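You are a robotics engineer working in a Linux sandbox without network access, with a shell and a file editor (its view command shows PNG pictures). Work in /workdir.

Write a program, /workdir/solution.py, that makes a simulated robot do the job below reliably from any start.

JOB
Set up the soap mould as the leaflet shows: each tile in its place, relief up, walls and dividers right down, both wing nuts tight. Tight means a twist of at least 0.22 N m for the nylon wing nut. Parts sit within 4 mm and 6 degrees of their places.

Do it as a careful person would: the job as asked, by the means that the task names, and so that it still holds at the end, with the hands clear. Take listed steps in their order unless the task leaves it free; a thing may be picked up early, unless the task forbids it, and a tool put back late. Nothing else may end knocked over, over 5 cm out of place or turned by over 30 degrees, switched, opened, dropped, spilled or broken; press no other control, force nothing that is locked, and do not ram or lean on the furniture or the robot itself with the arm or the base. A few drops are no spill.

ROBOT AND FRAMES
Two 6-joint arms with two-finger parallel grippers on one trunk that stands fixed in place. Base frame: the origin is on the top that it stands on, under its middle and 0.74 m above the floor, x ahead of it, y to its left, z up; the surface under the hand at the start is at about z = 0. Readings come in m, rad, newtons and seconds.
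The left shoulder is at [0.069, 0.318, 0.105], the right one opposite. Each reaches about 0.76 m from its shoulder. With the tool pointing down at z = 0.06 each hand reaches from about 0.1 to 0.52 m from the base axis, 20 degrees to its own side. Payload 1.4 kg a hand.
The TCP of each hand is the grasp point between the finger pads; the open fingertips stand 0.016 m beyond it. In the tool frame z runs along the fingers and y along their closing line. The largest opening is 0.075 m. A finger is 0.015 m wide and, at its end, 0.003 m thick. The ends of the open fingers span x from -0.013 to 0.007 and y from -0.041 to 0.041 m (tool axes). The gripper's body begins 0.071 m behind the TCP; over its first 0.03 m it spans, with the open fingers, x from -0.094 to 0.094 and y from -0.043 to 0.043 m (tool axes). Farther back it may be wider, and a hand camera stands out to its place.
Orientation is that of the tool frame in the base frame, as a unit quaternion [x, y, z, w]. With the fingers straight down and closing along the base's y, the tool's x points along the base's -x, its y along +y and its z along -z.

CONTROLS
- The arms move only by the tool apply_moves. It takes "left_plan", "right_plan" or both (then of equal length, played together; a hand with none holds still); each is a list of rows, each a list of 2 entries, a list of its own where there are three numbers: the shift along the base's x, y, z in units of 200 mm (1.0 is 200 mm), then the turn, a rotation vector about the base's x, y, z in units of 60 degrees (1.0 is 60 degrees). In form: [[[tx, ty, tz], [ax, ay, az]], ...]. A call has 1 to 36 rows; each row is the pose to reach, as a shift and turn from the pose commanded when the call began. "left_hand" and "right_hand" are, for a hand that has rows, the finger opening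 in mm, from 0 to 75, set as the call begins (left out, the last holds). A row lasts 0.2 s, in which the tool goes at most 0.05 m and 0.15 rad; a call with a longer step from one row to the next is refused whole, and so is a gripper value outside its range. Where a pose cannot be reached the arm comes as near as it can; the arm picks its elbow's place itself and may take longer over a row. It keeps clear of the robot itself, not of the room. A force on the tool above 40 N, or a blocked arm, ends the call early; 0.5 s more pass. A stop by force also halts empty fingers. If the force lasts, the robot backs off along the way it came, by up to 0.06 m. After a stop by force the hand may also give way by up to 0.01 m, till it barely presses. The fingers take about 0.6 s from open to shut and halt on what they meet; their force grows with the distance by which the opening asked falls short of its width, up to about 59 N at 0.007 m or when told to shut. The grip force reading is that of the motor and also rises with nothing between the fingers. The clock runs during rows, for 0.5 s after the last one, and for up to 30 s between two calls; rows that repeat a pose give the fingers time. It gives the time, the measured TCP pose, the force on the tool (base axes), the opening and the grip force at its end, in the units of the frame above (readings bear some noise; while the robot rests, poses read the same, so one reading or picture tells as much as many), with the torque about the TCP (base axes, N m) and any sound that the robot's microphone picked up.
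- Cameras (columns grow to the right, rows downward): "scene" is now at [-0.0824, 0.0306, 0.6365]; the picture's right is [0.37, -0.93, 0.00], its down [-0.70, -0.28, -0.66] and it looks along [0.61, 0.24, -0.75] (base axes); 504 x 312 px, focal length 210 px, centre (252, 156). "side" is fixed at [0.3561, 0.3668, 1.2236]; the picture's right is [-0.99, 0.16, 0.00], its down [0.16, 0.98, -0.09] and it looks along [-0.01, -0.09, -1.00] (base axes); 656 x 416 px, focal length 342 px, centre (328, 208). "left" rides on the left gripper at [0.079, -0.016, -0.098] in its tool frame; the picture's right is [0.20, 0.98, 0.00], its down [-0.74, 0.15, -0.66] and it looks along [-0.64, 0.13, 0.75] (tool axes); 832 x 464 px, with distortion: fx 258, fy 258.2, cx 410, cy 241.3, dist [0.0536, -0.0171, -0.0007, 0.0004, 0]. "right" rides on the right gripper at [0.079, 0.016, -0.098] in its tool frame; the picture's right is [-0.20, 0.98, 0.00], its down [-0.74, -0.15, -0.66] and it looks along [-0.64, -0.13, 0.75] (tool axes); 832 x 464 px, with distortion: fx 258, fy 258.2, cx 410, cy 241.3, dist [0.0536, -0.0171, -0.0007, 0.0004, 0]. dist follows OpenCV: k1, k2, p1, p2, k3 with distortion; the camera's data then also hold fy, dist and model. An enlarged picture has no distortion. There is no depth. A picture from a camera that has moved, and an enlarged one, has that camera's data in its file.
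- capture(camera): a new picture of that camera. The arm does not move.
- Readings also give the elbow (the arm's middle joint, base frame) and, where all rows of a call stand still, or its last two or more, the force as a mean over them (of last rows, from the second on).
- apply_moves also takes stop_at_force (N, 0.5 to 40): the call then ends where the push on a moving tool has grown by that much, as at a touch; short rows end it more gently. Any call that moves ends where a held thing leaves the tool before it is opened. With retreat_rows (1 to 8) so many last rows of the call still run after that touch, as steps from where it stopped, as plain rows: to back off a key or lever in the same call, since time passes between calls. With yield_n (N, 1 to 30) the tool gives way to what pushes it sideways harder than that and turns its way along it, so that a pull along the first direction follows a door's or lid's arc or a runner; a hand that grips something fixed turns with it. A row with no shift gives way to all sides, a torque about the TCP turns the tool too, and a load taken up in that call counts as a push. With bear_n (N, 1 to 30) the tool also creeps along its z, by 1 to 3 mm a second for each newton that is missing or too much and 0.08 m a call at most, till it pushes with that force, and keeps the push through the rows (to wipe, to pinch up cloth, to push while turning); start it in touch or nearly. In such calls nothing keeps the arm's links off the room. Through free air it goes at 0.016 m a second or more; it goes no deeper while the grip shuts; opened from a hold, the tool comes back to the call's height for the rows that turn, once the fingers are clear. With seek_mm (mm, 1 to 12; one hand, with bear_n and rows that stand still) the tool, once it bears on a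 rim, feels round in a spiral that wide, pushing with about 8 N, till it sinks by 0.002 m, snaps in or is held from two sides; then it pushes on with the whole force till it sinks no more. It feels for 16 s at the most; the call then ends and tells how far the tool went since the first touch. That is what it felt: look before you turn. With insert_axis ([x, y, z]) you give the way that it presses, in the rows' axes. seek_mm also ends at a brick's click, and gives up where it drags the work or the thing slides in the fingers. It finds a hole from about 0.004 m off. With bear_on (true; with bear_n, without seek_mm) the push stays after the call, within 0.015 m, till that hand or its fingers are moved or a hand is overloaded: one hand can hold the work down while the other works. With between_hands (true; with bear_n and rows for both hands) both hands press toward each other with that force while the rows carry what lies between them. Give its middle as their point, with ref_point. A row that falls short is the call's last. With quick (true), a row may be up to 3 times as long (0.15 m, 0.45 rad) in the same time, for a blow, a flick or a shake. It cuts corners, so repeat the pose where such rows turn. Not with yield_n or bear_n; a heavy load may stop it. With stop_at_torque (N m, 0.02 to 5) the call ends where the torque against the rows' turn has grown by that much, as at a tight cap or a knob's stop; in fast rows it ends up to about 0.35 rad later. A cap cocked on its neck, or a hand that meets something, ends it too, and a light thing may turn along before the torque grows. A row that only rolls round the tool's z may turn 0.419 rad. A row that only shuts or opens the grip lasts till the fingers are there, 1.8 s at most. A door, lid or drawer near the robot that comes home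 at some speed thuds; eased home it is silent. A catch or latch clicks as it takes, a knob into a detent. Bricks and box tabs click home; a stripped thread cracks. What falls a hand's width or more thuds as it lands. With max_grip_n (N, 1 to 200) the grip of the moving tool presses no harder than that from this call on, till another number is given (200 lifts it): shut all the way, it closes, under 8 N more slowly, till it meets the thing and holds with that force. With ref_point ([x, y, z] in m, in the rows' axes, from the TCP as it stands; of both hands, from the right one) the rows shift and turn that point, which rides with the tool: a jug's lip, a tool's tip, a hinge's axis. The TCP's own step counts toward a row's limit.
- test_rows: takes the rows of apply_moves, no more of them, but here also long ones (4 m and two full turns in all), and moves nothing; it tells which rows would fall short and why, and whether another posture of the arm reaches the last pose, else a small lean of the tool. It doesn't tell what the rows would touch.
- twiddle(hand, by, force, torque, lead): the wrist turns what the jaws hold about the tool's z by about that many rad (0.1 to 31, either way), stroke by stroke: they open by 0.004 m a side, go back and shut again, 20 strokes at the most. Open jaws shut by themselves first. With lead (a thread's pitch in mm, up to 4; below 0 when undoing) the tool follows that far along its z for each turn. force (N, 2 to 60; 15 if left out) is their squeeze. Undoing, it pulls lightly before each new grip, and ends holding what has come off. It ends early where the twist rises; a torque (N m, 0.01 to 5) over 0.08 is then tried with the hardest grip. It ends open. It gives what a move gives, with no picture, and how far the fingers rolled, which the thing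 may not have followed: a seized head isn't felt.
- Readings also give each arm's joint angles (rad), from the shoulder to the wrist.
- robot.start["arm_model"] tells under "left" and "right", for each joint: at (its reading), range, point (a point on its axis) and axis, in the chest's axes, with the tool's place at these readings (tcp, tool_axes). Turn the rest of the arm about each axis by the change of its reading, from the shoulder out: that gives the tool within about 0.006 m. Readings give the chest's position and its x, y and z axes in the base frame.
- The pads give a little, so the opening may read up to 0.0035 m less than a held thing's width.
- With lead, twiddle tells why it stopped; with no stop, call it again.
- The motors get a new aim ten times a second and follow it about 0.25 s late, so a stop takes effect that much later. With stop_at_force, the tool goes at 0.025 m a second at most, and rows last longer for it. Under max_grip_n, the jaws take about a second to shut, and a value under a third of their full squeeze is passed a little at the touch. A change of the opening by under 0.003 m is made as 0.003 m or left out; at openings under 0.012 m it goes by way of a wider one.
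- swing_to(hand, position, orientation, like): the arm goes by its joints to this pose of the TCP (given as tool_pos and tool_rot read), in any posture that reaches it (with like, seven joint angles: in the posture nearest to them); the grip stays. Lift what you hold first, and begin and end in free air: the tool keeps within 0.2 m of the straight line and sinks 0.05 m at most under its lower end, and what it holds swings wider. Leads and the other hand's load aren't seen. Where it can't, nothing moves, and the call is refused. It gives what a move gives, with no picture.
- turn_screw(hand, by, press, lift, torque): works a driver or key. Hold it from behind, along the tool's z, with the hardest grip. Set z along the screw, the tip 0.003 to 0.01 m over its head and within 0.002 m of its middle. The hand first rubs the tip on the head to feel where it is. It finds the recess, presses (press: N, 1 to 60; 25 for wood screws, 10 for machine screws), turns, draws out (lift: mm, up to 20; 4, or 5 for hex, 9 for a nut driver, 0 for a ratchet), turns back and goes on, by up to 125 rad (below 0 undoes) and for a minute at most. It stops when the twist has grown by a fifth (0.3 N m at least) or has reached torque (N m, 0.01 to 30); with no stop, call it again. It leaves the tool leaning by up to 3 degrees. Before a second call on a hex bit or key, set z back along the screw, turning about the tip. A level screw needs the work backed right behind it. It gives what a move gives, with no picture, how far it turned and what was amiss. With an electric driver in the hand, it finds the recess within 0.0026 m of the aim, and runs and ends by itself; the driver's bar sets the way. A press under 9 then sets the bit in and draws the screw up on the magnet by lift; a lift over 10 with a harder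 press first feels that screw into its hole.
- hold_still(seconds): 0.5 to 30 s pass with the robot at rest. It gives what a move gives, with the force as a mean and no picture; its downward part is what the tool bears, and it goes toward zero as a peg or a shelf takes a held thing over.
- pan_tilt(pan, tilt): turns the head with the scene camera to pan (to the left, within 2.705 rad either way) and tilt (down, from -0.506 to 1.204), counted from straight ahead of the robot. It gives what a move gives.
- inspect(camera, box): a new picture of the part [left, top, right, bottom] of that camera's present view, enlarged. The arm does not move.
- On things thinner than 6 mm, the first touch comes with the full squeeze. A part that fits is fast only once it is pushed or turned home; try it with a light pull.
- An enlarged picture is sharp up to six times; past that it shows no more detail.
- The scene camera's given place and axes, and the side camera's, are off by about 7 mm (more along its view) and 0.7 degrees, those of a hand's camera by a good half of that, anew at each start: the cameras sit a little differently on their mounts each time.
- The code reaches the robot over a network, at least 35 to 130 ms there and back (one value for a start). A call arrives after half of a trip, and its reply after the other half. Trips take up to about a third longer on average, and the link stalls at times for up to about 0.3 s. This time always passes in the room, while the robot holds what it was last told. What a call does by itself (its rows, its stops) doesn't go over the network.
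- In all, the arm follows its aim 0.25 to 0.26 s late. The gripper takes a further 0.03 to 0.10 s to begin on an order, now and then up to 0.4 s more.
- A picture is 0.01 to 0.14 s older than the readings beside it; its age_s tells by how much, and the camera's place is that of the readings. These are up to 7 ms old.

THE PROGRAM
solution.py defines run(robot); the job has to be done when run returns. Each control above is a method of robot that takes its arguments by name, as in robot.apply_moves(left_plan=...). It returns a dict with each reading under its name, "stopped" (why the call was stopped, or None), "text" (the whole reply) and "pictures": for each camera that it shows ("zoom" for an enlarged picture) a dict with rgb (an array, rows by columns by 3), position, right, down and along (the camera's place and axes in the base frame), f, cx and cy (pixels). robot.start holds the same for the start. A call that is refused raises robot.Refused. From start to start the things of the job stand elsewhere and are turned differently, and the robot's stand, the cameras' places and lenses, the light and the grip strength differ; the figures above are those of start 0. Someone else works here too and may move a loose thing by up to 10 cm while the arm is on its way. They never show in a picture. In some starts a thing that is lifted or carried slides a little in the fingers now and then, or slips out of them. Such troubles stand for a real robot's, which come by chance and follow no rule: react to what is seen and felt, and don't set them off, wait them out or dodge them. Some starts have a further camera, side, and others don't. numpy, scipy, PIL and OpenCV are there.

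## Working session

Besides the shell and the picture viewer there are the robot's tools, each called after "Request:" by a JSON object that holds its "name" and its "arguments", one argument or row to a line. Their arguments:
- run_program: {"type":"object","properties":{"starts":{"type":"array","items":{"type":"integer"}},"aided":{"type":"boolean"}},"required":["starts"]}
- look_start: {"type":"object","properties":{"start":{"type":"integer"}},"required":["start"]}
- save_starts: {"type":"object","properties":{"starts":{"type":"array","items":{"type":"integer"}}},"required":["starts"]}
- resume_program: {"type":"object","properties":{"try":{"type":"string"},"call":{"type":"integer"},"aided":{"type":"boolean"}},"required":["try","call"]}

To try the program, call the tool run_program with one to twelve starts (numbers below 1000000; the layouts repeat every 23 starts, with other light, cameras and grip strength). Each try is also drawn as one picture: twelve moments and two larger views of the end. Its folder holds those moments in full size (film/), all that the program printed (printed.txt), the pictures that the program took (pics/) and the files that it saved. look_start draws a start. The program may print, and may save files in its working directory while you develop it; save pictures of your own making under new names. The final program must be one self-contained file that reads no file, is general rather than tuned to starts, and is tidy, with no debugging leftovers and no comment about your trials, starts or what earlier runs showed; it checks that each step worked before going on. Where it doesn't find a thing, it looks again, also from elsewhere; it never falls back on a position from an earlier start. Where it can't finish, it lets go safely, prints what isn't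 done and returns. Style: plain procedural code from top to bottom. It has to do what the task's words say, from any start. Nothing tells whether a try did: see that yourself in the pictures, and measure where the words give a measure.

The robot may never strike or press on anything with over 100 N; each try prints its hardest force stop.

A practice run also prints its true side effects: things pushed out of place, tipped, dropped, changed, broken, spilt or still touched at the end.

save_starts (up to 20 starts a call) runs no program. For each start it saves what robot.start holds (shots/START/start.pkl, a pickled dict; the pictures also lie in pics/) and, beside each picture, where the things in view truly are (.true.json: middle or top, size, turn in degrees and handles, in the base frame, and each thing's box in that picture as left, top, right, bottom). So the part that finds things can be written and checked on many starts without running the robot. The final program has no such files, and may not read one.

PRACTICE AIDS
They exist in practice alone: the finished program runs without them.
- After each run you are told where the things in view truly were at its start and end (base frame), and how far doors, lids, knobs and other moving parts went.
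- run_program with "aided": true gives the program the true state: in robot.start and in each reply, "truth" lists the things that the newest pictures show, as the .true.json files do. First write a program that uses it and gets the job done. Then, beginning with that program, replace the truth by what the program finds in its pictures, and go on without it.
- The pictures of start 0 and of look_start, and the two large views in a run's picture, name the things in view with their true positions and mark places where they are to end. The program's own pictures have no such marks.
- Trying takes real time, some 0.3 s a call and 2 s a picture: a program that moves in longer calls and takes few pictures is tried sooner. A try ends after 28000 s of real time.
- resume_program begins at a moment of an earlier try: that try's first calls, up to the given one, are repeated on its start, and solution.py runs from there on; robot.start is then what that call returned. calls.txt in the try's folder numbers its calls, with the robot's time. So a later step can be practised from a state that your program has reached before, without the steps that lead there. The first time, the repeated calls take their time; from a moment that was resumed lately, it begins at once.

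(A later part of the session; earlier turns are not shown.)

View /workdir/dev/a.png

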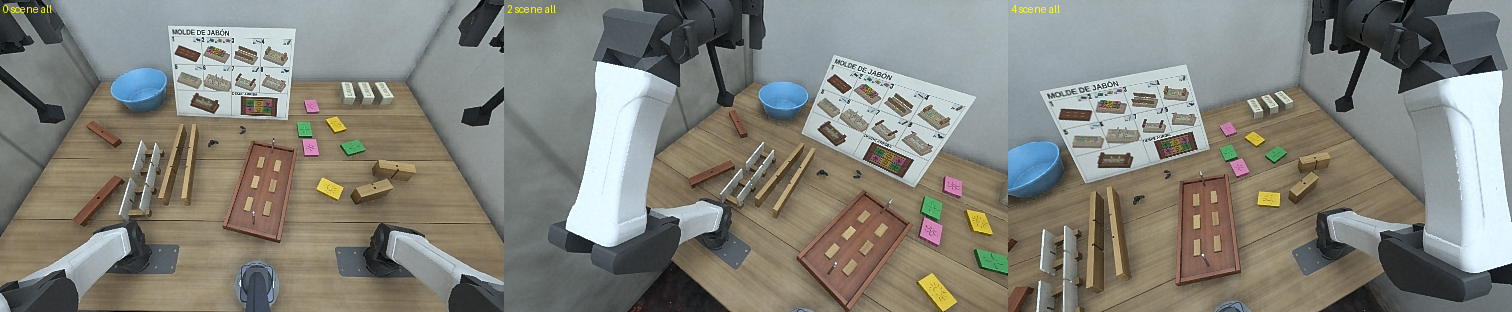

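```bash
cd /workdir; ls; ls dev; cat dev/kin.py; cat dev/vision.py
```

```text
dev
pics
runs
shots
solution.py
start0
a.png
b.png
basic.py
bundle.py
cal1.py
dbg.py
exp1.py
exp2.py
exp3.py
exp4.py
exp5.py
geo1.py
geo2.pkl
geo2.py
geo3.py
geo4.py
geo5.pkl
geo5.py
geo6.py
kin.py
kin0.py
lay.py
layouts.json
lm.py
m.py
mont.py
scene_m0.png
scene_m1.png
t.py
vision.py
import numpy as np
from scipy.spatial.transform import Rotation

# ---------------------------------------------------------------- poses
def rot(v):
    return Rotation.from_rotvec(np.asarray(v, float)).as_matrix()

def rotvec(R):
    return Rotation.from_matrix(R).as_rotvec()

def rx(a): return rot([a, 0, 0])
def ry(a): return rot([0, a, 0])
def rz(a): return rot([0, 0, a])

def pose(R=None, p=(0, 0, 0)):
    T = np.eye(4)
    if R is not None:
        T[:3, :3] = R
    T[:3, 3] = p
    return T

def inv(T):
    return pose(T[:3, :3].T, -T[:3, :3].T @ T[:3, 3])

def apply(T, pts):
    return np.asarray(pts, float) @ T[:3, :3].T + T[:3, 3]

DOWN = np.diag([-1.0, 1.0, -1.0])
SIDE = {"left": 1.0, "right": -1.0}
Q_LOW = np.array([-2.583, -1.536, 0.035, -1.536, 0.035, -2.059])
Q_HIGH = np.array([3.019, 2.059, 3.054, 1.536, 3.107, 2.059])
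UPPER, FORE, FORE_BEND, WRIST = 0.264, np.hypot(0.245, 0.06), np.arctan2(0.06, 0.245), 0.074
TCP_FROM_WRIST = np.array([0.044, 0.0, 0.1662])

def forward(arm, q):
    s = -SIDE[arm]
    a1, a2, a3 = q[1], q[1] + q[2] - FORE_BEND, q[1] + q[2] + q[3]
    r = 0.02 + UPPER * np.sin(a1) + FORE * np.sin(a2) + WRIST * np.sin(a3)
    z = 0.1048 + UPPER * np.cos(a1) + FORE * np.cos(a2) + WRIST * np.cos(a3)
    R = rz(s * q[0]) @ ry(a3 - np.pi) @ rx(-s * (q[4] - np.pi / 2)) @ rz(-s * q[5]) @ DOWN
    W = np.array([0.06, 0.3 * SIDE[arm], 0]) + rz(s * q[0]) @ [r, 0, z]
    return pose(R, W + R @ TCP_FROM_WRIST)

def joints_for(arm, T):
    """Elbow-up joint angles for a tool pose, and the least margin to a limit (rad)."""
    s = -SIDE[arm]
    W = T[:3, 3] - T[:3, :3] @ TCP_FROM_WRIST - [0.06, 0.3 * SIDE[arm], 0]
    yaw = np.arctan2(W[1], W[0])
    M = rz(-yaw) @ T[:3, :3] @ DOWN
    pitch, roll_x, roll_z = np.arctan2(M[0, 2], M[2, 2]), -np.arcsin(np.clip(M[1, 2], -1, 1)), np.arctan2(M[1, 0], M[1, 1])
    a3 = pitch + np.pi
    r = np.hypot(W[0], W[1]) - 0.02 - WRIST * np.sin(a3)
    z = W[2] - 0.1048 - WRIST * np.cos(a3)
    c = (r * r + z * z - UPPER ** 2 - FORE ** 2) / (2 * UPPER * FORE)
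    bend = np.arccos(np.clip(c, -1, 1))
    a1 = np.arctan2(r, z) - np.arctan2(FORE * np.sin(bend), UPPER + FORE * np.cos(bend))
    q = np.array([s * yaw, a1, bend + FORE_BEND, a3 - a1 - bend - FORE_BEND, np.pi / 2 - s * roll_x, -s * roll_z])
    margin = min((q - Q_LOW).min(), (Q_HIGH - q).min(), bend - 0.15 if c < 1 else -0.15 - (c - 1))
    return q, margin
import cv2
from scipy.spatial import ConvexHull

# ---------------------------------------------------------------- shapes made of convex solids
COLOURS = {"table": (150, 126, 95), "red": (150, 86, 66), "pine": (200, 163, 106), "white": (225, 228, 228),
           "pink": (228, 125, 175), "yellow": (235, 188, 45), "green": (62, 155, 80), "steel": (165, 168, 172),
           "hole": (45, 30, 20), "black": (48, 47, 48), "room": (150, 150, 150), "unknown": (128, 128, 128)}
MATERIALS = list(COLOURS)
OPPONENT = np.array([[0.33, 0.33, 0.33], [2.5, -2.5, 0.0], [0.0, 2.0, -2.0]], np.float32)
ALBEDO = np.array(list(COLOURS.values()), float)

def cuboid(x0, x1, y0, y1, z0, z1):
    return [(x, y, z) for x in (x0, x1) for y in (y0, y1) for z in (z0, z1)]

def ring(x, y, z, radius, n=12):
    return [(x + radius * np.cos(a), y + radius * np.sin(a), z) for a in np.arange(n) * 2 * np.pi / n]

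def shape(solids):
    """Packs (material, corners in mm) pairs into planes for ray casting and points along the edges."""
    planes, points, tangents, corners, links = [], [], [], [], []
    for _, pts in solids:
        pts = np.array(pts, float) / 1000
        eq = ConvexHull(pts).equations
        eq = eq[np.unique(np.round(eq, 5) + 0.0, axis=0, return_index=True)[1]]
        on = (np.abs(pts @ eq[:, :3].T + eq[:, 3]) < 2e-6).astype(int)
        for i, j in zip(*np.nonzero(np.triu(on @ on.T >= 2, 1))):
            length = np.linalg.norm(pts[j] - pts[i])
            n = max(int(length / 0.001), 1)
            f = (np.arange(n) + 0.5) / n
            points.append(pts[i] + f[:, None] * (pts[j] - pts[i]))
            tangents.append(np.tile((pts[j] - pts[i]) / n, (n, 1)))
            links.append(np.c_[np.full(n, i + len(corners)), np.full(n, j + len(corners)), f])
        planes.append(eq)
        corners += list(pts)
    boxes = np.array([[np.min(p, 0), np.max(p, 0)] for _, p in solids]) / 1000
    return {"planes": planes, "material": [MATERIALS.index(m) for m, _ in solids], "points": np.vstack(points),
            "tangents": np.vstack(tangents), "corners": np.array(corners), "links": np.vstack(links), "boxes": boxes,
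            "box": np.array([boxes[:, 0].min(0), boxes[:, 1].max(0)])}

def through_box(o, d, box):
    a, b = (box[0] - 1e-4 - o) / d, (box[1] + 1e-4 - o) / d
    return np.maximum(np.minimum(a, b).max(1), 0) < np.maximum(a, b).min(1)

def cast(origin, rays, scene):
    """First hit of each ray: distance, material and surface normal. scene holds (name, shape, pose)."""
    depth = np.where(rays[:, 2] < -1e-6, -origin[2] / np.minimum(rays[:, 2], -1e-6), 9.0)
    material = np.where(depth < 2, MATERIALS.index("table"), MATERIALS.index("room"))
    normal = np.tile([0.0, 0.0, 1.0], (len(rays), 1))
    depth = depth * 1.1 + 0.01
    for _, s, T in scene:
        o, d = (origin - T[:3, 3]) @ T[:3, :3], rays @ T[:3, :3] + 1e-12
        near = np.nonzero(through_box(o, d, s["box"]))[0]
        if not len(near):
            continue
        d = d[near]
        for eq, m in zip(s["planes"], s["material"]):
            slope = eq[:, :3] @ d.T + 1e-15
            t = -(eq[:, :3] @ o + eq[:, 3])[:, None] / slope
            t_in = np.where(slope < 0, t, -9)
            enter = t_in.max(0)
            hit = (enter < np.where(slope > 0, t, 9).min(0)) & (enter > 0) & (enter < depth[near])
            k = near[hit]
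            depth[k], material[k], normal[k] = enter[hit], m, eq[t_in[:, hit].argmax(0), :3] @ T[:3, :3].T
    return depth, material, normal

# ---------------------------------------------------------------- pictures
def camera_pose(picture):
    R = np.array([picture["right"], picture["down"], picture["along"]]).T
    return pose(Rotation.from_matrix(R).as_matrix(), picture["position"])

def opponent(rgb):
    return np.log(rgb + 10).astype(np.float32) @ OPPONENT.T

def make_view(picture, body, mount):
    return {"rgb": cv2.GaussianBlur(picture["rgb"].astype(np.float32), (0, 0), 0.6), "f": picture["f"],
            "centre": np.array([picture["cx"], picture["cy"]]) - 0.5, "size": np.array(picture["rgb"].shape[1::-1]),
            "body": body, "mount": mount}

def project(view, pts):
    return view["centre"] + view["f"] * pts[..., :2] / np.maximum(pts[..., 2:], 1e-3)

def rays_of(view, C, uv):
    return np.c_[(uv - view["centre"]) / view["f"], np.ones(len(uv))] @ C[:3, :3].T

def sample(image, uv):
    flat = uv.reshape(-1, 2).astype(np.float32)
    pad = np.zeros((-len(flat) % 1024, 2), np.float32)
    out = cv2.remap(image, np.vstack([flat, pad]).reshape(-1, 1024, 2), None, cv2.INTER_LINEAR, borderMode=cv2.BORDER_REPLICATE)
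    return out.reshape(-1, *image.shape[2:])[:len(flat)].reshape(uv.shape[:-1] + image.shape[2:])

def visible_edges(view, scene, poses, wanted, spacing=5.0):
    """Edge points of the wanted bodies that show in a view, each with the colour step expected across it."""
    C = poses[view["body"]] @ view["mount"]
    placed = [(name, s, poses[name] @ local) for name, s, local in scene]
    found = []
    for k, (name, s, T) in enumerate(placed):
        if name not in wanted:
            continue
        M = inv(C) @ T
        pts = apply(M, s["points"])
        uv = project(view, pts)
        step = project(view, pts + s["tangents"] @ M[:3, :3].T) - uv
        length = np.linalg.norm(step, axis=1) + 1e-9
        keep = np.nonzero((pts[:, 2] > 0.02) & (uv > 4).all(1) & (uv < view["size"] - 5).all(1))[0]
        keep = keep[np.diff(np.floor(np.cumsum(length[keep]) / spacing), prepend=0) > 0]
        found.append(np.c_[np.full(len(keep), k), keep, apply(scene[k][2], s["points"][keep]), uv[keep],
                           step[keep, ::-1] * [1, -1] / length[keep, None], pts[keep, 2]])
    found = np.vstack(found + [np.zeros((0, 10))])
    uv, across = found[:, 5:7], found[:, 7:9]
    depth, _, _ = cast(C[:3, 3], rays_of(view, C, uv), placed)
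    found = found[depth > found[:, 9] - 0.0008]
    uv, across, n = found[:, 5:7], found[:, 7:9], len(found)
    depth, material, normal = cast(C[:3, 3], rays_of(view, C, np.vstack([uv - across, uv + across])), placed)
    shade = 0.52 + 0.48 * normal[:, 2] * np.abs(normal[:, 2]).clip(0.5) * np.where(normal[:, 2] > 0, 1, 0.4)
    colour = opponent(ALBEDO[material] * shade[:, None])
    change = colour[n:] - colour[:n]
    known = material != MATERIALS.index("unknown")
    keep = (np.linalg.norm(change, axis=1) > 0.2) & known[:n] & known[n:] & (np.minimum(depth[:n], depth[n:]) > found[:, 9] - 0.012)
    found = found[keep]
    return {"item": found[:, 0].astype(int), "index": found[:, 1].astype(int), "body": np.array([scene[int(k)][0] for k in found[:, 0]], str),
            "point": found[:, 2:5], "change": change[keep], "across": found[:, 7:9], "uv": found[:, 5:7],
            "sides": np.c_[material[:n], material[n:]][keep], "shade": np.c_[shade[:n], shade[n:]][keep]}

def edge_candidates(view, edges, uv, reach):
    """Up to three places along each edge's normal where the picture changes in the expected way."""
    t = np.arange(-int(reach) - 3, int(reach) + 4)
    across = edges["across"]
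    line = uv[:, None] + t[None, :, None] * across[:, None]
    profile = sum(sample(view["rgb"], line + k * (across[:, None, ::-1] * [1, -1])) for k in (-1.5, 0, 1.5)) / 3
    colour = opponent(profile)
    step = colour[:, 4:] - colour[:, :-4] + colour[:, 3:-1] - colour[:, 1:-3]
    size = np.linalg.norm(edges["change"], axis=1, keepdims=True)
    agree = np.einsum("ntc,nc->nt", step, edges["change"] / size) / 1.8
    slope = np.linalg.norm(profile[:, 3:-1] - profile[:, 1:-3], axis=2)
    a, b, c = slope[:, :-2], slope[:, 1:-1], slope[:, 2:]
    cosine = agree * 1.8 / (np.linalg.norm(step, axis=2) + 1e-6)
    quality = (np.clip(agree / np.minimum(size, 0.9), 0, 1) * np.clip(cosine * 1.5, 0, 1))[:, 1:-1]
    quality = np.where((b >= a) & (b > c) & (b > 4) & (quality > 0.12), quality, 0)
    offset = t[3:-3] + 0.5 * (a - c) / np.minimum(a - 2 * b + c, -1e-6)
    best = np.argsort(-quality, axis=1)[:, :3]
    return np.take_along_axis(offset, best, 1) + (uv * across).sum(1, keepdims=True), np.take_along_axis(quality, best, 1)

def edge_points(edges, poses):
    world = np.zeros_like(edges["point"])
    for name in set(edges["body"]):
        k = edges["body"] == name
        world[k] = apply(poses[name], edges["point"][k])
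    return world

def skew(v):
    return np.array([[0, -v[2], v[1]], [v[2], 0, -v[0]], [-v[1], v[0], 0]])

def nudged(T, d):
    return pose(rot(d[3:]) @ T[:3, :3], T[:3, 3] + d[:3])

def prior(body, parent, nominal, mm, degrees, axes=None):
    """Says that body lies at nominal in its parent's frame, give or take so much along and about the given axes."""
    sigma = np.r_[np.broadcast_to(mm, 3) / 1000, np.radians(np.broadcast_to(degrees, 3))]
    return {"body": body, "parent": parent, "nominal": nominal, "sigma": sigma, "axes": nominal[:3, :3] if axes is None else axes}

def prior_terms(priors, poses, free):
    H, g = np.zeros((6 * len(free),) * 2), np.zeros(6 * len(free))
    for p in priors:
        P = poses[p["parent"]] if p["parent"] else np.eye(4)
        T, want, A = poses[p["body"]], P @ p["nominal"], np.kron(np.eye(2), (P[:3, :3] @ p["axes"]).T) / p["sigma"][:, None]
        error = A @ np.r_[T[:3, 3] - want[:3, 3], rotvec(T[:3, :3] @ want[:3, :3].T)]
        J = np.zeros((6, 6 * len(free)))
        if p["body"] in free:
            J[:, 6 * free.index(p["body"]):][:, :6] = A
        if p["parent"] in free:
            lever = np.eye(6)
            lever[:3, 3:] = -skew(T[:3, 3] - P[:3, 3])
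            J[:, 6 * free.index(p["parent"]):][:, :6] = -A @ lever
        H += J.T @ J
        g += J.T @ error
    return H, g

def edge_residuals(view, edges, poses, free, width):
    C = poses[view["body"]] @ view["mount"]
    world = edge_points(edges, poses)
    pts = apply(inv(C), world)
    across = edges["across"]
    gaps = (project(view, pts) * across).sum(1, keepdims=True) - edges["at"]
    merit = edges["quality"] * np.clip(1 - (gaps / width) ** 2, 0, 1) ** 2
    best = merit.argmax(1)[:, None]
    gap, weight = np.take_along_axis(gaps, best, 1)[:, 0], np.take_along_axis(merit, best, 1)[:, 0]
    push = view["f"] / pts[:, 2:] * np.c_[across, -(across * pts[:, :2]).sum(1) / pts[:, 2]] @ C[:3, :3].T
    J = np.zeros((len(gap), 6 * len(free)))
    for i, name in enumerate(free):
        sign = (edges["body"] == name) - float(view["body"] == name)
        if sign.any():
            J[:, 6 * i:6 * i + 6] = sign[:, None] * np.c_[push, np.cross(world - poses[name][:3, 3], push)]
    return gap, weight, J, push

def fit(views, scene, poses, priors, free, wanted=None, reaches=(10, 5, 3), spacing=5.0):
    """Moves the free bodies till their edges meet the pictures' edges.
    Returns the poses, each body's (share of edge points found, edge points) and the covariance."""
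    poses, wanted = dict(poses), set(wanted or free)
    for reach in reaches:
        seen = []
        for view in views:
            edges = visible_edges(view, scene, poses, wanted, spacing)
            if len(edges["uv"]):
                edges["at"], edges["quality"] = edge_candidates(view, edges, edges["uv"], reach)
                seen.append((view, edges))
        for width in np.linspace(1.6, 0.6, 4) * reach:
            H, g = prior_terms(priors, poses, free)
            for view, edges in seen:
                gap, weight, J, _ = edge_residuals(view, edges, poses, free, width)
                weight = weight / max(width / 2.5, 1) ** 2
                H += J.T @ (J * weight[:, None])
                g += J.T @ (gap * weight)
            d = -np.linalg.solve(H + 1e-6 * np.eye(len(g)), g)
            for i, name in enumerate(free):
                poses[name] = nudged(poses[name], d[6 * i:6 * i + 6])
    bodies, good = [], []
    for view, edges in seen:
        edges["gap"], edges["weight"], _, _ = edge_residuals(view, edges, poses, [], 2.5)
        bodies += list(edges["body"])
        good += list((edges["weight"] > 0.1) & (np.abs(edges["gap"]) < 1.3))
    bodies, good = np.array(bodies, str), np.array(good)
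    support = {name: (good[bodies == name].mean() if (bodies == name).any() else 0.0, int((bodies == name).sum())) for name in wanted}
    return {"poses": poses, "support": support, "cov": np.linalg.inv(H + 1e-6 * np.eye(len(g))), "free": free, "seen": seen}

def gradient_maps(view, blur):
    if ("maps", blur) not in view:
        scale = max(blur / 1.5, 1)
        small = cv2.resize(view["rgb"], None, fx=1 / scale, fy=1 / scale, interpolation=cv2.INTER_AREA)
        colour = opponent(small)
        g = np.stack([cv2.Sobel(colour, cv2.CV_32F, 1, 0), cv2.Sobel(colour, cv2.CV_32F, 0, 1)], 2) / 4
        g /= np.sqrt((g ** 2).sum((2, 3), keepdims=True) + 0.25 ** 2)
        view["maps", blur] = [cv2.GaussianBlur(np.ascontiguousarray(g[:, :, k]), (0, 0), min(blur / scale, 1.2)) for k in range(2)], scale
    return view["maps", blur]

def search(views, scene, poses, moved, spread, wanted, centre=None, axes=None, tries=1500):
    """Coarse search: moves the listed bodies together, within spread (m, rad), to where the wanted edges fit best."""
    rng = np.random.default_rng(0)
    centre = poses[moved[0]][:3, 3] if centre is None else centre
    axes = np.eye(3) if axes is None else axes
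    spread = np.asarray(spread, float)
    seen = []
    for view in views:
        edges = visible_edges(view, scene, poses, set(wanted), 6.0)
        pick = rng.permutation(len(edges["uv"]))[:300 // len(views)]
        moving = np.isin(edges["body"][pick], moved) != (view["body"] in moved)
        pick = pick[moving]
        if len(pick):
            way = edges["change"][pick] / np.linalg.norm(edges["change"][pick], axis=1, keepdims=True)
            seen.append((view, edge_points(edges, poses)[pick] - centre, edges["across"][pick], way))
    if not seen:
        return dict(poses)
    def places(d, view, pts):
        R, shift = Rotation.from_rotvec(d[:, 3:] @ axes.T).as_matrix(), d[:, None, :3] @ axes.T
        C = poses[view["body"]] @ view["mount"]
        pts = (pts - shift) @ R if view["body"] in moved else pts @ R.transpose(0, 2, 1) + shift
        return project(view, (pts + centre - C[:3, 3]) @ C[:3, :3])
    d = rng.normal(size=(tries, 6)) * spread
    d[0] = 0
    stray = max(np.median(np.linalg.norm(places(d[:50], v, p) - places(d[:1], v, p), axis=2)) for v, p, _, _ in seen)
    blurs = [b for b in (12, 8, 5, 3) if b < stray / 2.2] + [2, 1.5]
    for blur in blurs:
        score = -0.004 * ((d / (spread + 1e-9)) ** 2).sum(1) * sum(len(p) for _, p, _, _ in seen)
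        for view, pts, across, way in seen:
            (gx, gy), scale = gradient_maps(view, blur)
            uv = places(d, view, pts)
            at = (uv + 0.5) / scale - 0.5
            answer = ((sample(gx, at) * across[:, :1] + sample(gy, at) * across[:, 1:]) * way).sum(2)
            score += (np.maximum(answer, -0.05) * ((uv > 0) & (uv < view["size"])).all(2)).sum(1)
        elite = d[np.argsort(-score)[:20]]
        step = spread * min(0.45, 1.0 * blur / stray)
        d = np.vstack([elite, np.repeat(elite, 35, 0) + rng.normal(size=(700, 6)) * step * rng.uniform(0.3, 1.3, (700, 1))])
    R = rot(axes @ elite[0, 3:])
    M = pose(R, centre + axes @ elite[0, :3] - R @ centre)
    return {name: M @ T if name in moved else T for name, T in poses.items()}
```

```bash
cd /workdir; cat dev/basic.py; cat dev/dbg.py; cat dev/geo5.py; cat dev/geo2.py | head -80
```

```text
import time, os, pickle, sys
np.set_printoptions(precision=4,suppress=True,linewidth=200)
S={}
LOG=[]
def note(r):
    for k,v in r.items():
        if k not in('pictures',): S[k]=v
    return r
def tool(arm):
    return pose(Rotation.from_quat(S[arm+'_tool_rot']).as_matrix(),S[arm+'_tool_pos'])
def joints(arm): return np.delete(S[arm+'_joint angles'],2)
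def rows_of(T,path):
    return [[((P[:3,3]-T[:3,3])/0.2).tolist(),(rotvec(P[:3,:3]@T[:3,:3].T)/np.radians(60)).tolist()] for P in path]
def line(T,target,n=None):
    d=target[:3,3]-T[:3,3]; w=rotvec(target[:3,:3]@T[:3,:3].T)
    n=n or int(max(np.linalg.norm(d)/0.035,np.linalg.norm(w)/0.12))+1
    return [pose(rot(w*f)@T[:3,:3],T[:3,3]+d*f) for f in np.arange(1,n+1)/n]
def move(robot,arm,target,hold=1,n=None,quiet=False,**kw):
    T=tool(arm)
    r=note(robot.apply_moves(**{arm+'_plan':rows_of(T,line(T,target,n)+[target]*hold)},**kw))
    T=tool(arm)
    if not quiet: print('move',arm,'err mm',(T[:3,3]-target[:3,3])*1e3,'deg',np.degrees(rotvec(T[:3,:3]@target[:3,:3].T)),'F',S[arm+'_force'],r['stopped'],'t',S['time'])
    return r
def travel(robot,arm,target,zmin=0.13,**kw):
    q1,m=joints_for(arm,target)
    if m<0: print('unreachable',arm,target[:3,3],m); return None
    T=tool(arm); q0=joints_for(arm,T)[0]
    fine=[forward(arm,q0+(q1-q0)*f) for f in np.linspace(0,1,300)]
    zm=min(zmin,T[2,3],target[2,3])
    for P in fine: P[2,3]=max(P[2,3],zm)
    path=[];last=T
    for P in fine:
        if np.linalg.norm(P[:3,3]-last[:3,3])>0.035 or np.linalg.norm(rotvec(P[:3,:3]@last[:3,:3].T))>0.12: path.append(P);last=P
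    path+=[target]*2
    while path:
        part,path=path[:36],path[36:]
        r=note(robot.apply_moves(**{arm+'_plan':rows_of(T,part)},**kw)); T=part[-1]
        if r['stopped']: print('STOP',r['stopped']); break
    return r
def shot(robot,cam,box=None,tag=''):
    if box is None: box=[0,0,504,312] if cam=='scene' else [0,0,656,416] if cam=='side' else [0,0,832,464]
    p=robot.inspect(camera=cam,box=[int(b) for b in box])['pictures']['zoom']
    LOG.append(dict(cam=cam,pic=p,S={k:v for k,v in S.items() if k!='text'},tag=tag))
    return p
def cam_of(p): return pose(np.array([p['right'],p['down'],p['along']]).T,p['position'])
def pix(p,X):
    c=apply(inv(cam_of(p)),X); return np.stack([p['cx']+p['f']*c[...,0]/c[...,2],p['cy']+p['f']*c[...,1]/c[...,2]],-1)
def zoom_at(robot,cam,ref,X,zoom,tag=''):
    u,v=pix(ref,np.array(X)); h,w=ref['rgb'].shape[:2]; a,b=w/zoom/2,h/zoom/2
    u=np.clip(u,a,w-a); v=np.clip(v,b,h-b)
    return shot(robot,cam,[u-a,v-b,u+a,v+b],tag)
def save(): pickle.dump(LOG,open('log.pkl','wb'))
def truth(r,name): return [t for t in r['truth'] if t['name']==name]
from PIL import Image
def draw(view,scene,poses,wanted,scale=2,spacing=3.0,reach=3):
    im=cv2.resize(np.clip(view['rgb'],0,255).astype(np.uint8),None,fx=scale,fy=scale,interpolation=cv2.INTER_CUBIC)
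    e=visible_edges(view,scene,poses,set(wanted),spacing)
    if len(e['uv']):
        e['at'],e['quality']=edge_candidates(view,e,e['uv'],reach)
        gap,w,_,_=edge_residuals(view,e,poses,[],2.5)
        for p,g,ww in zip(e['uv'],gap,w):
            q=np.round((p+0.5)*scale-0.5).astype(int)
            cv2.circle(im,(int(q[0]),int(q[1])),1 if scale>1.4 else 0,(0,255,255) if ww>0.1 and abs(g)<1.3 else (255,0,0),-1)
    return im
def sheet(ims,cols,out='dev/a.png'):
    h=max(i.shape[0] for i in ims);w=max(i.shape[1] for i in ims)
    M=np.zeros((h*((len(ims)+cols-1)//cols),w*cols,3),np.uint8)
    for k,i in enumerate(ims): M[(k//cols)*h:,(k%cols)*w:][:i.shape[0],:i.shape[1]]=i
    Image.fromarray(M).save(out)
def tool_of(S,arm): return pose(Rotation.from_quat(S[arm+'_tool_rot']).as_matrix(),S[arm+'_tool_pos'])
def diff(A,B): return np.r_[(A[:3,3]-B[:3,3])*1e3,np.degrees(rotvec(A[:3,:3]@B[:3,:3].T))]
np.set_printoptions(precision=2,suppress=True,linewidth=200)
import pickle,time,json,sys
src=open('dev/geo3.py').read(); exec(src[:src.index('P0=')]); exec(src[src.index('def truetool'):src.index("if __name__")])
g2=open('dev/geo2.py').read(); exec(g2[g2.index('def bev'):g2.index('if __name__')])
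P0=dict(H=18,rimx=11.4,rimy=11.8,rh=8.86,ch=1.45,px=73,py=26.5,pa=22.1,pb=10.1,ph=6,pc=1.5,sx=122.8,sr=3,top=93.5,L=152,W=78,ch2=3,pc2=3,
  wl=140,wt=7,wh=50,wg=36.5,wgw=2.5,wgd=5, bl=51,bt=15,bh=50,bgw=2.5,bgd=5,bhx=0,bhr=3.6,
  dl=111.5,dt=2,dh=50,dg=36.5,dgw=2.5,dgd=25, sl=55.5,sgw=2.5,sgd=25, cl=78,ct=15,chh=24,cb=12,ci=66,chr=3.6, ta=33.5,tb=23.5,th=15)
def wall(p):
    l,t,h,g,w,d=[p[k] for k in('wl','wt','wh','wg','wgw','wgd')]
    return [('pine',cuboid(-l,l,-t,t-d,0,h))]+[('pine',cuboid(a,b,t-d,t,0,h)) for a,b in[(-l,-g-w),(-g+w,g-w),(g+w,l)]]
def wall2(p): return [(m,[(x,-y,z) for x,y,z in q]) for m,q in wall(p)]
def block(p):
    l,t,h,w,d=[p[k] for k in('bl','bt','bh','bgw','bgd')]
    return [('pine',cuboid(-t+d,t,-l,l,0,h)),('pine',cuboid(-t,-t+d,w,l,0,h)),('pine',cuboid(-t,-t+d,-l,-w,0,h)),('hole',ring(p['bhx'],0,h-1,p['bhr'])+ring(p['bhx'],0,h+.05,p['bhr']))]
def longd(p):
    l,t,h,g,w,d=[p[k] for k in('dl','dt','dh','dg','dgw','dgd')]
    return [('white',cuboid(-l,l,-t,t,0,h-d))]+[('white',cuboid(a,b,-t,t,h-d,h)) for a,b in[(-l,-g-w),(-g+w,g-w),(g+w,l)]]
def shortd(p):
    l,t,h,w,d=[p[k] for k in('sl','dt','dh','sgw','sgd')]
    return [('white',cuboid(-l,l,-t,t,d,h))]+[('white',cuboid(a,b,-t,t,0,d)) for a,b in[(-l,-w),(w,l)]]
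def cleat(p):
    l,t,h,b,i=[p[k] for k in('cl','ct','chh','cb','ci')]
    return [('red',cuboid(-t,t,-l,l,b,h)),('red',cuboid(-t,t,i,l,0,b)),('red',cuboid(-t,t,-l,-i,0,b)),('hole',ring(0,0,h-1,p['chr'])+ring(0,0,h+.05,p['chr']))]
def tile(m): return lambda p:[(m,cuboid(-p['ta'],p['ta'],-p['tb'],p['tb'],0,p['th']))]
FN={'mould base':base_solids,'side wall':wall,'end block':block,'long divider':longd,'short divider':shortd,'clamp cleat':cleat,'sun tile':tile('yellow'),'leaf tile':tile('green'),'flower tile':tile('pink')}
def finger(k):
    sec=lambda z,a,b,t:[(x,k*y,z) for x in(a,b) for y in(-1,t+1)]
    return shape([('unknown',sec(17,8,-6,2.77)+sec(-12.7,8,-28,7.76)),('unknown',sec(-12.7,8,-28,7.76)+sec(-60,8,-60,27.6))])
FI={k:finger(k) for k in(1,-1)}; body=shape([('unknown',cuboid(-80,10,-60,60,-110,-56))])
if __name__=='__main__':
    lay=json.load(open('dev/layouts.json'))['1']
    poses={};items=[];priors=[];free=[]
    for k,t in enumerate(lay):
        n=t['name']+str(k); poses[n]=pose(rz(np.radians(t['yaw'])),t['centre'][:2]+[t['foot_top_z'][0]]); items.append((n,FN[t['name']],np.eye(4)))
        if 'wall' in n and len(sys.argv)>1: pass
        priors.append(prior(n,None,poses[n],[1,1,0.4 if 'div' in n else 0.01],[3 if 'div' in n else 0.01,0.01,0.6])); free.append(n)
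    names=list(free); views=[]; extra=[]
    cache={fn:shape(fn(P0)) for fn in FN.values()}; scene=[(n,cache[fn],l) for n,fn,l in items]
    for i,l in list(enumerate(L6[:28]))+[(100+i,l) for i,l in enumerate(L) if l['cam'] in SIDE and l['tag']=='base' and i%2==0]:
        a=l['cam']; n=f'c{i//2*2}'
        v=make_view(l['pic'],n,np.eye(4)); v['i']=i; v['only']=names+[n]
        if n not in poses:
            M=nudged(inv(tool_of(l['S'],a))@camera_pose(l['pic']),DM[a]); poses[n]=truetool(l['S'],a)@M
            ex=[(n,FI[k],inv(M)@pose(None,[0,k*0.0375,0])) for k in FI]+[(n,body,inv(M))]; extra+=ex
            priors.append(prior(n,None,poses[n],4,1)); free.append(n)
            ps=search([v],scene+ex,poses,[n],[.003,.003,.003,.01,.01,.01],names)
            r=fit([v],scene+ex,ps,priors[-1:],[n],names); poses=r['poses']
        views.append(v)
    vary=list(P0)[list(P0).index('wl'):]
    P,poses,scene=bundle(views,items,P0,vary,poses,priors,free,reaches=(8,6,5,4,3,2,2),extra=extra)
    for p in priors[:len(names)]:
        if 'div' in p['body']: print(p['body'],diff(poses[p['body']],p['nominal']))
    pickle.dump((P,poses),open('dev/geo5.pkl','wb'))
    sheet([draw(v,[s for s in scene+extra if s[0] in v['only']],poses,names,scale=0.72,spacing=1) for v in views if v['i'] in(3,5,7,11,15,21)],3)
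import pickle,time
for f in ['kin','vision','dbg','bundle']: exec(open(f'dev/{f}.py').read())
P0=dict(H=18,rimx=11,rimy=11.5,rh=8.5,ch=1.5,px=73,py=26.5,pa=22,pb=10,ph=5.5,pc=1.5,sx=122.5,sr=3,top=94,L=152,W=78,ch2=3,pc2=3)
def bev(x0,x1,y0,y1,z0,z1,c,d):
    x0,x1=sorted((x0,x1));y0,y1=sorted((y0,y1))
    return cuboid(x0,x1,y0,y1,z0,z1-d)+cuboid(x0+c,x1-c,y0+c,y1-c,z1,z1)[::2]
def base_solids(p):
    H,t,c,L,W=p['H'],p['H']+p['rh'],p['ch'],p['L'],p['W']
    s=[('red',cuboid(-L,L,-W,W,0,H))]
    for k in (-1,1):
        s.append(('red',bev(-L,L,k*W,k*(W-p['rimy']),H,t,c,p['ch2'])))
        s.append(('red',bev(k*L,k*(L-p['rimx']),-W+p['rimy'],W-p['rimy'],H,t,c,p['ch2'])))
        s.append(('steel',ring(k*p['sx'],0,79,p['sr'])+ring(k*p['sx'],0,p['top']-1,p['sr'])+ring(k*p['sx'],0,p['top'],p['sr']-1)))
        s.append(('unknown',ring(k*p['sx'],0,H,3,6)+ring(k*p['sx'],0,79,3,6)))
        for i in(-1,0,1):
            x,y,a,b=i*p['px'],k*p['py'],p['pa'],p['pb']
            s.append(('pine',bev(x-a,x+a,y-b,y+b,H,H+p['ph'],p['pc'],p['pc2'])))
    return s
if __name__=='__main__':
    L=pickle.load(open('runs/005_start1/log.pkl','rb'))+pickle.load(open('runs/007_start1/log.pkl','rb'))
    scene=[('base',shape(base_solids(P0)),np.eye(4))]
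    B=pose(rz(np.radians(166)),[0.266,-0.021,0])
    poses={'base':B}; views=[];priors=[];free=[]
    for i,l in enumerate(L):
        if l['tag'] not in('base','corner','pad'): continue
        n=l['cam'] if l['cam'] in('scene','side') else f'c{i}' if i<52 else f'c{i//2*2}'
        v=make_view(l['pic'],n,np.eye(4)); C=camera_pose(l['pic'])
        if n not in poses:
            poses[n]=C
            sp=[.008,.008,.008,.012,.012,.012] if l['cam'] in('scene','side') else [.008,.008,.008,.04,.04,.04]
            ps=search([v],scene,poses,[n],sp,['base'])
            r=fit([v],scene,ps,[prior(n,None,C,10,3)],[n],['base'])
            if r['support']['base'][0]<0.45 or r['support']['base'][1]<150: print('drop',i,r['support']); continue
            poses=r['poses']; priors.append(prior(n,None,C,10,3)); free.append(n)
        v['i']=i; views.append(v)
    vary=[k for k in P0 if k not in('L',)]
    P,poses,scene=bundle(views,[('base',base_solids,np.eye(4))],P0,vary,poses,priors,free,reaches=(8,6,4,4,3,2,2))
    data=[]
    for n in free:
        if n[0]=='c':
            l=L[int(n[1:])]; data.append((l['cam'],tool_of(l['S'],l['cam']),camera_pose(l['pic']),poses[n],l['S']))
    pickle.dump((P,poses,data),open('dev/geo2.pkl','wb'))
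    sheet([draw(v,scene,poses,['base'],scale=800/v['size'][0]) for v in views if v['i'] in(6,53,59,55)],2)
```

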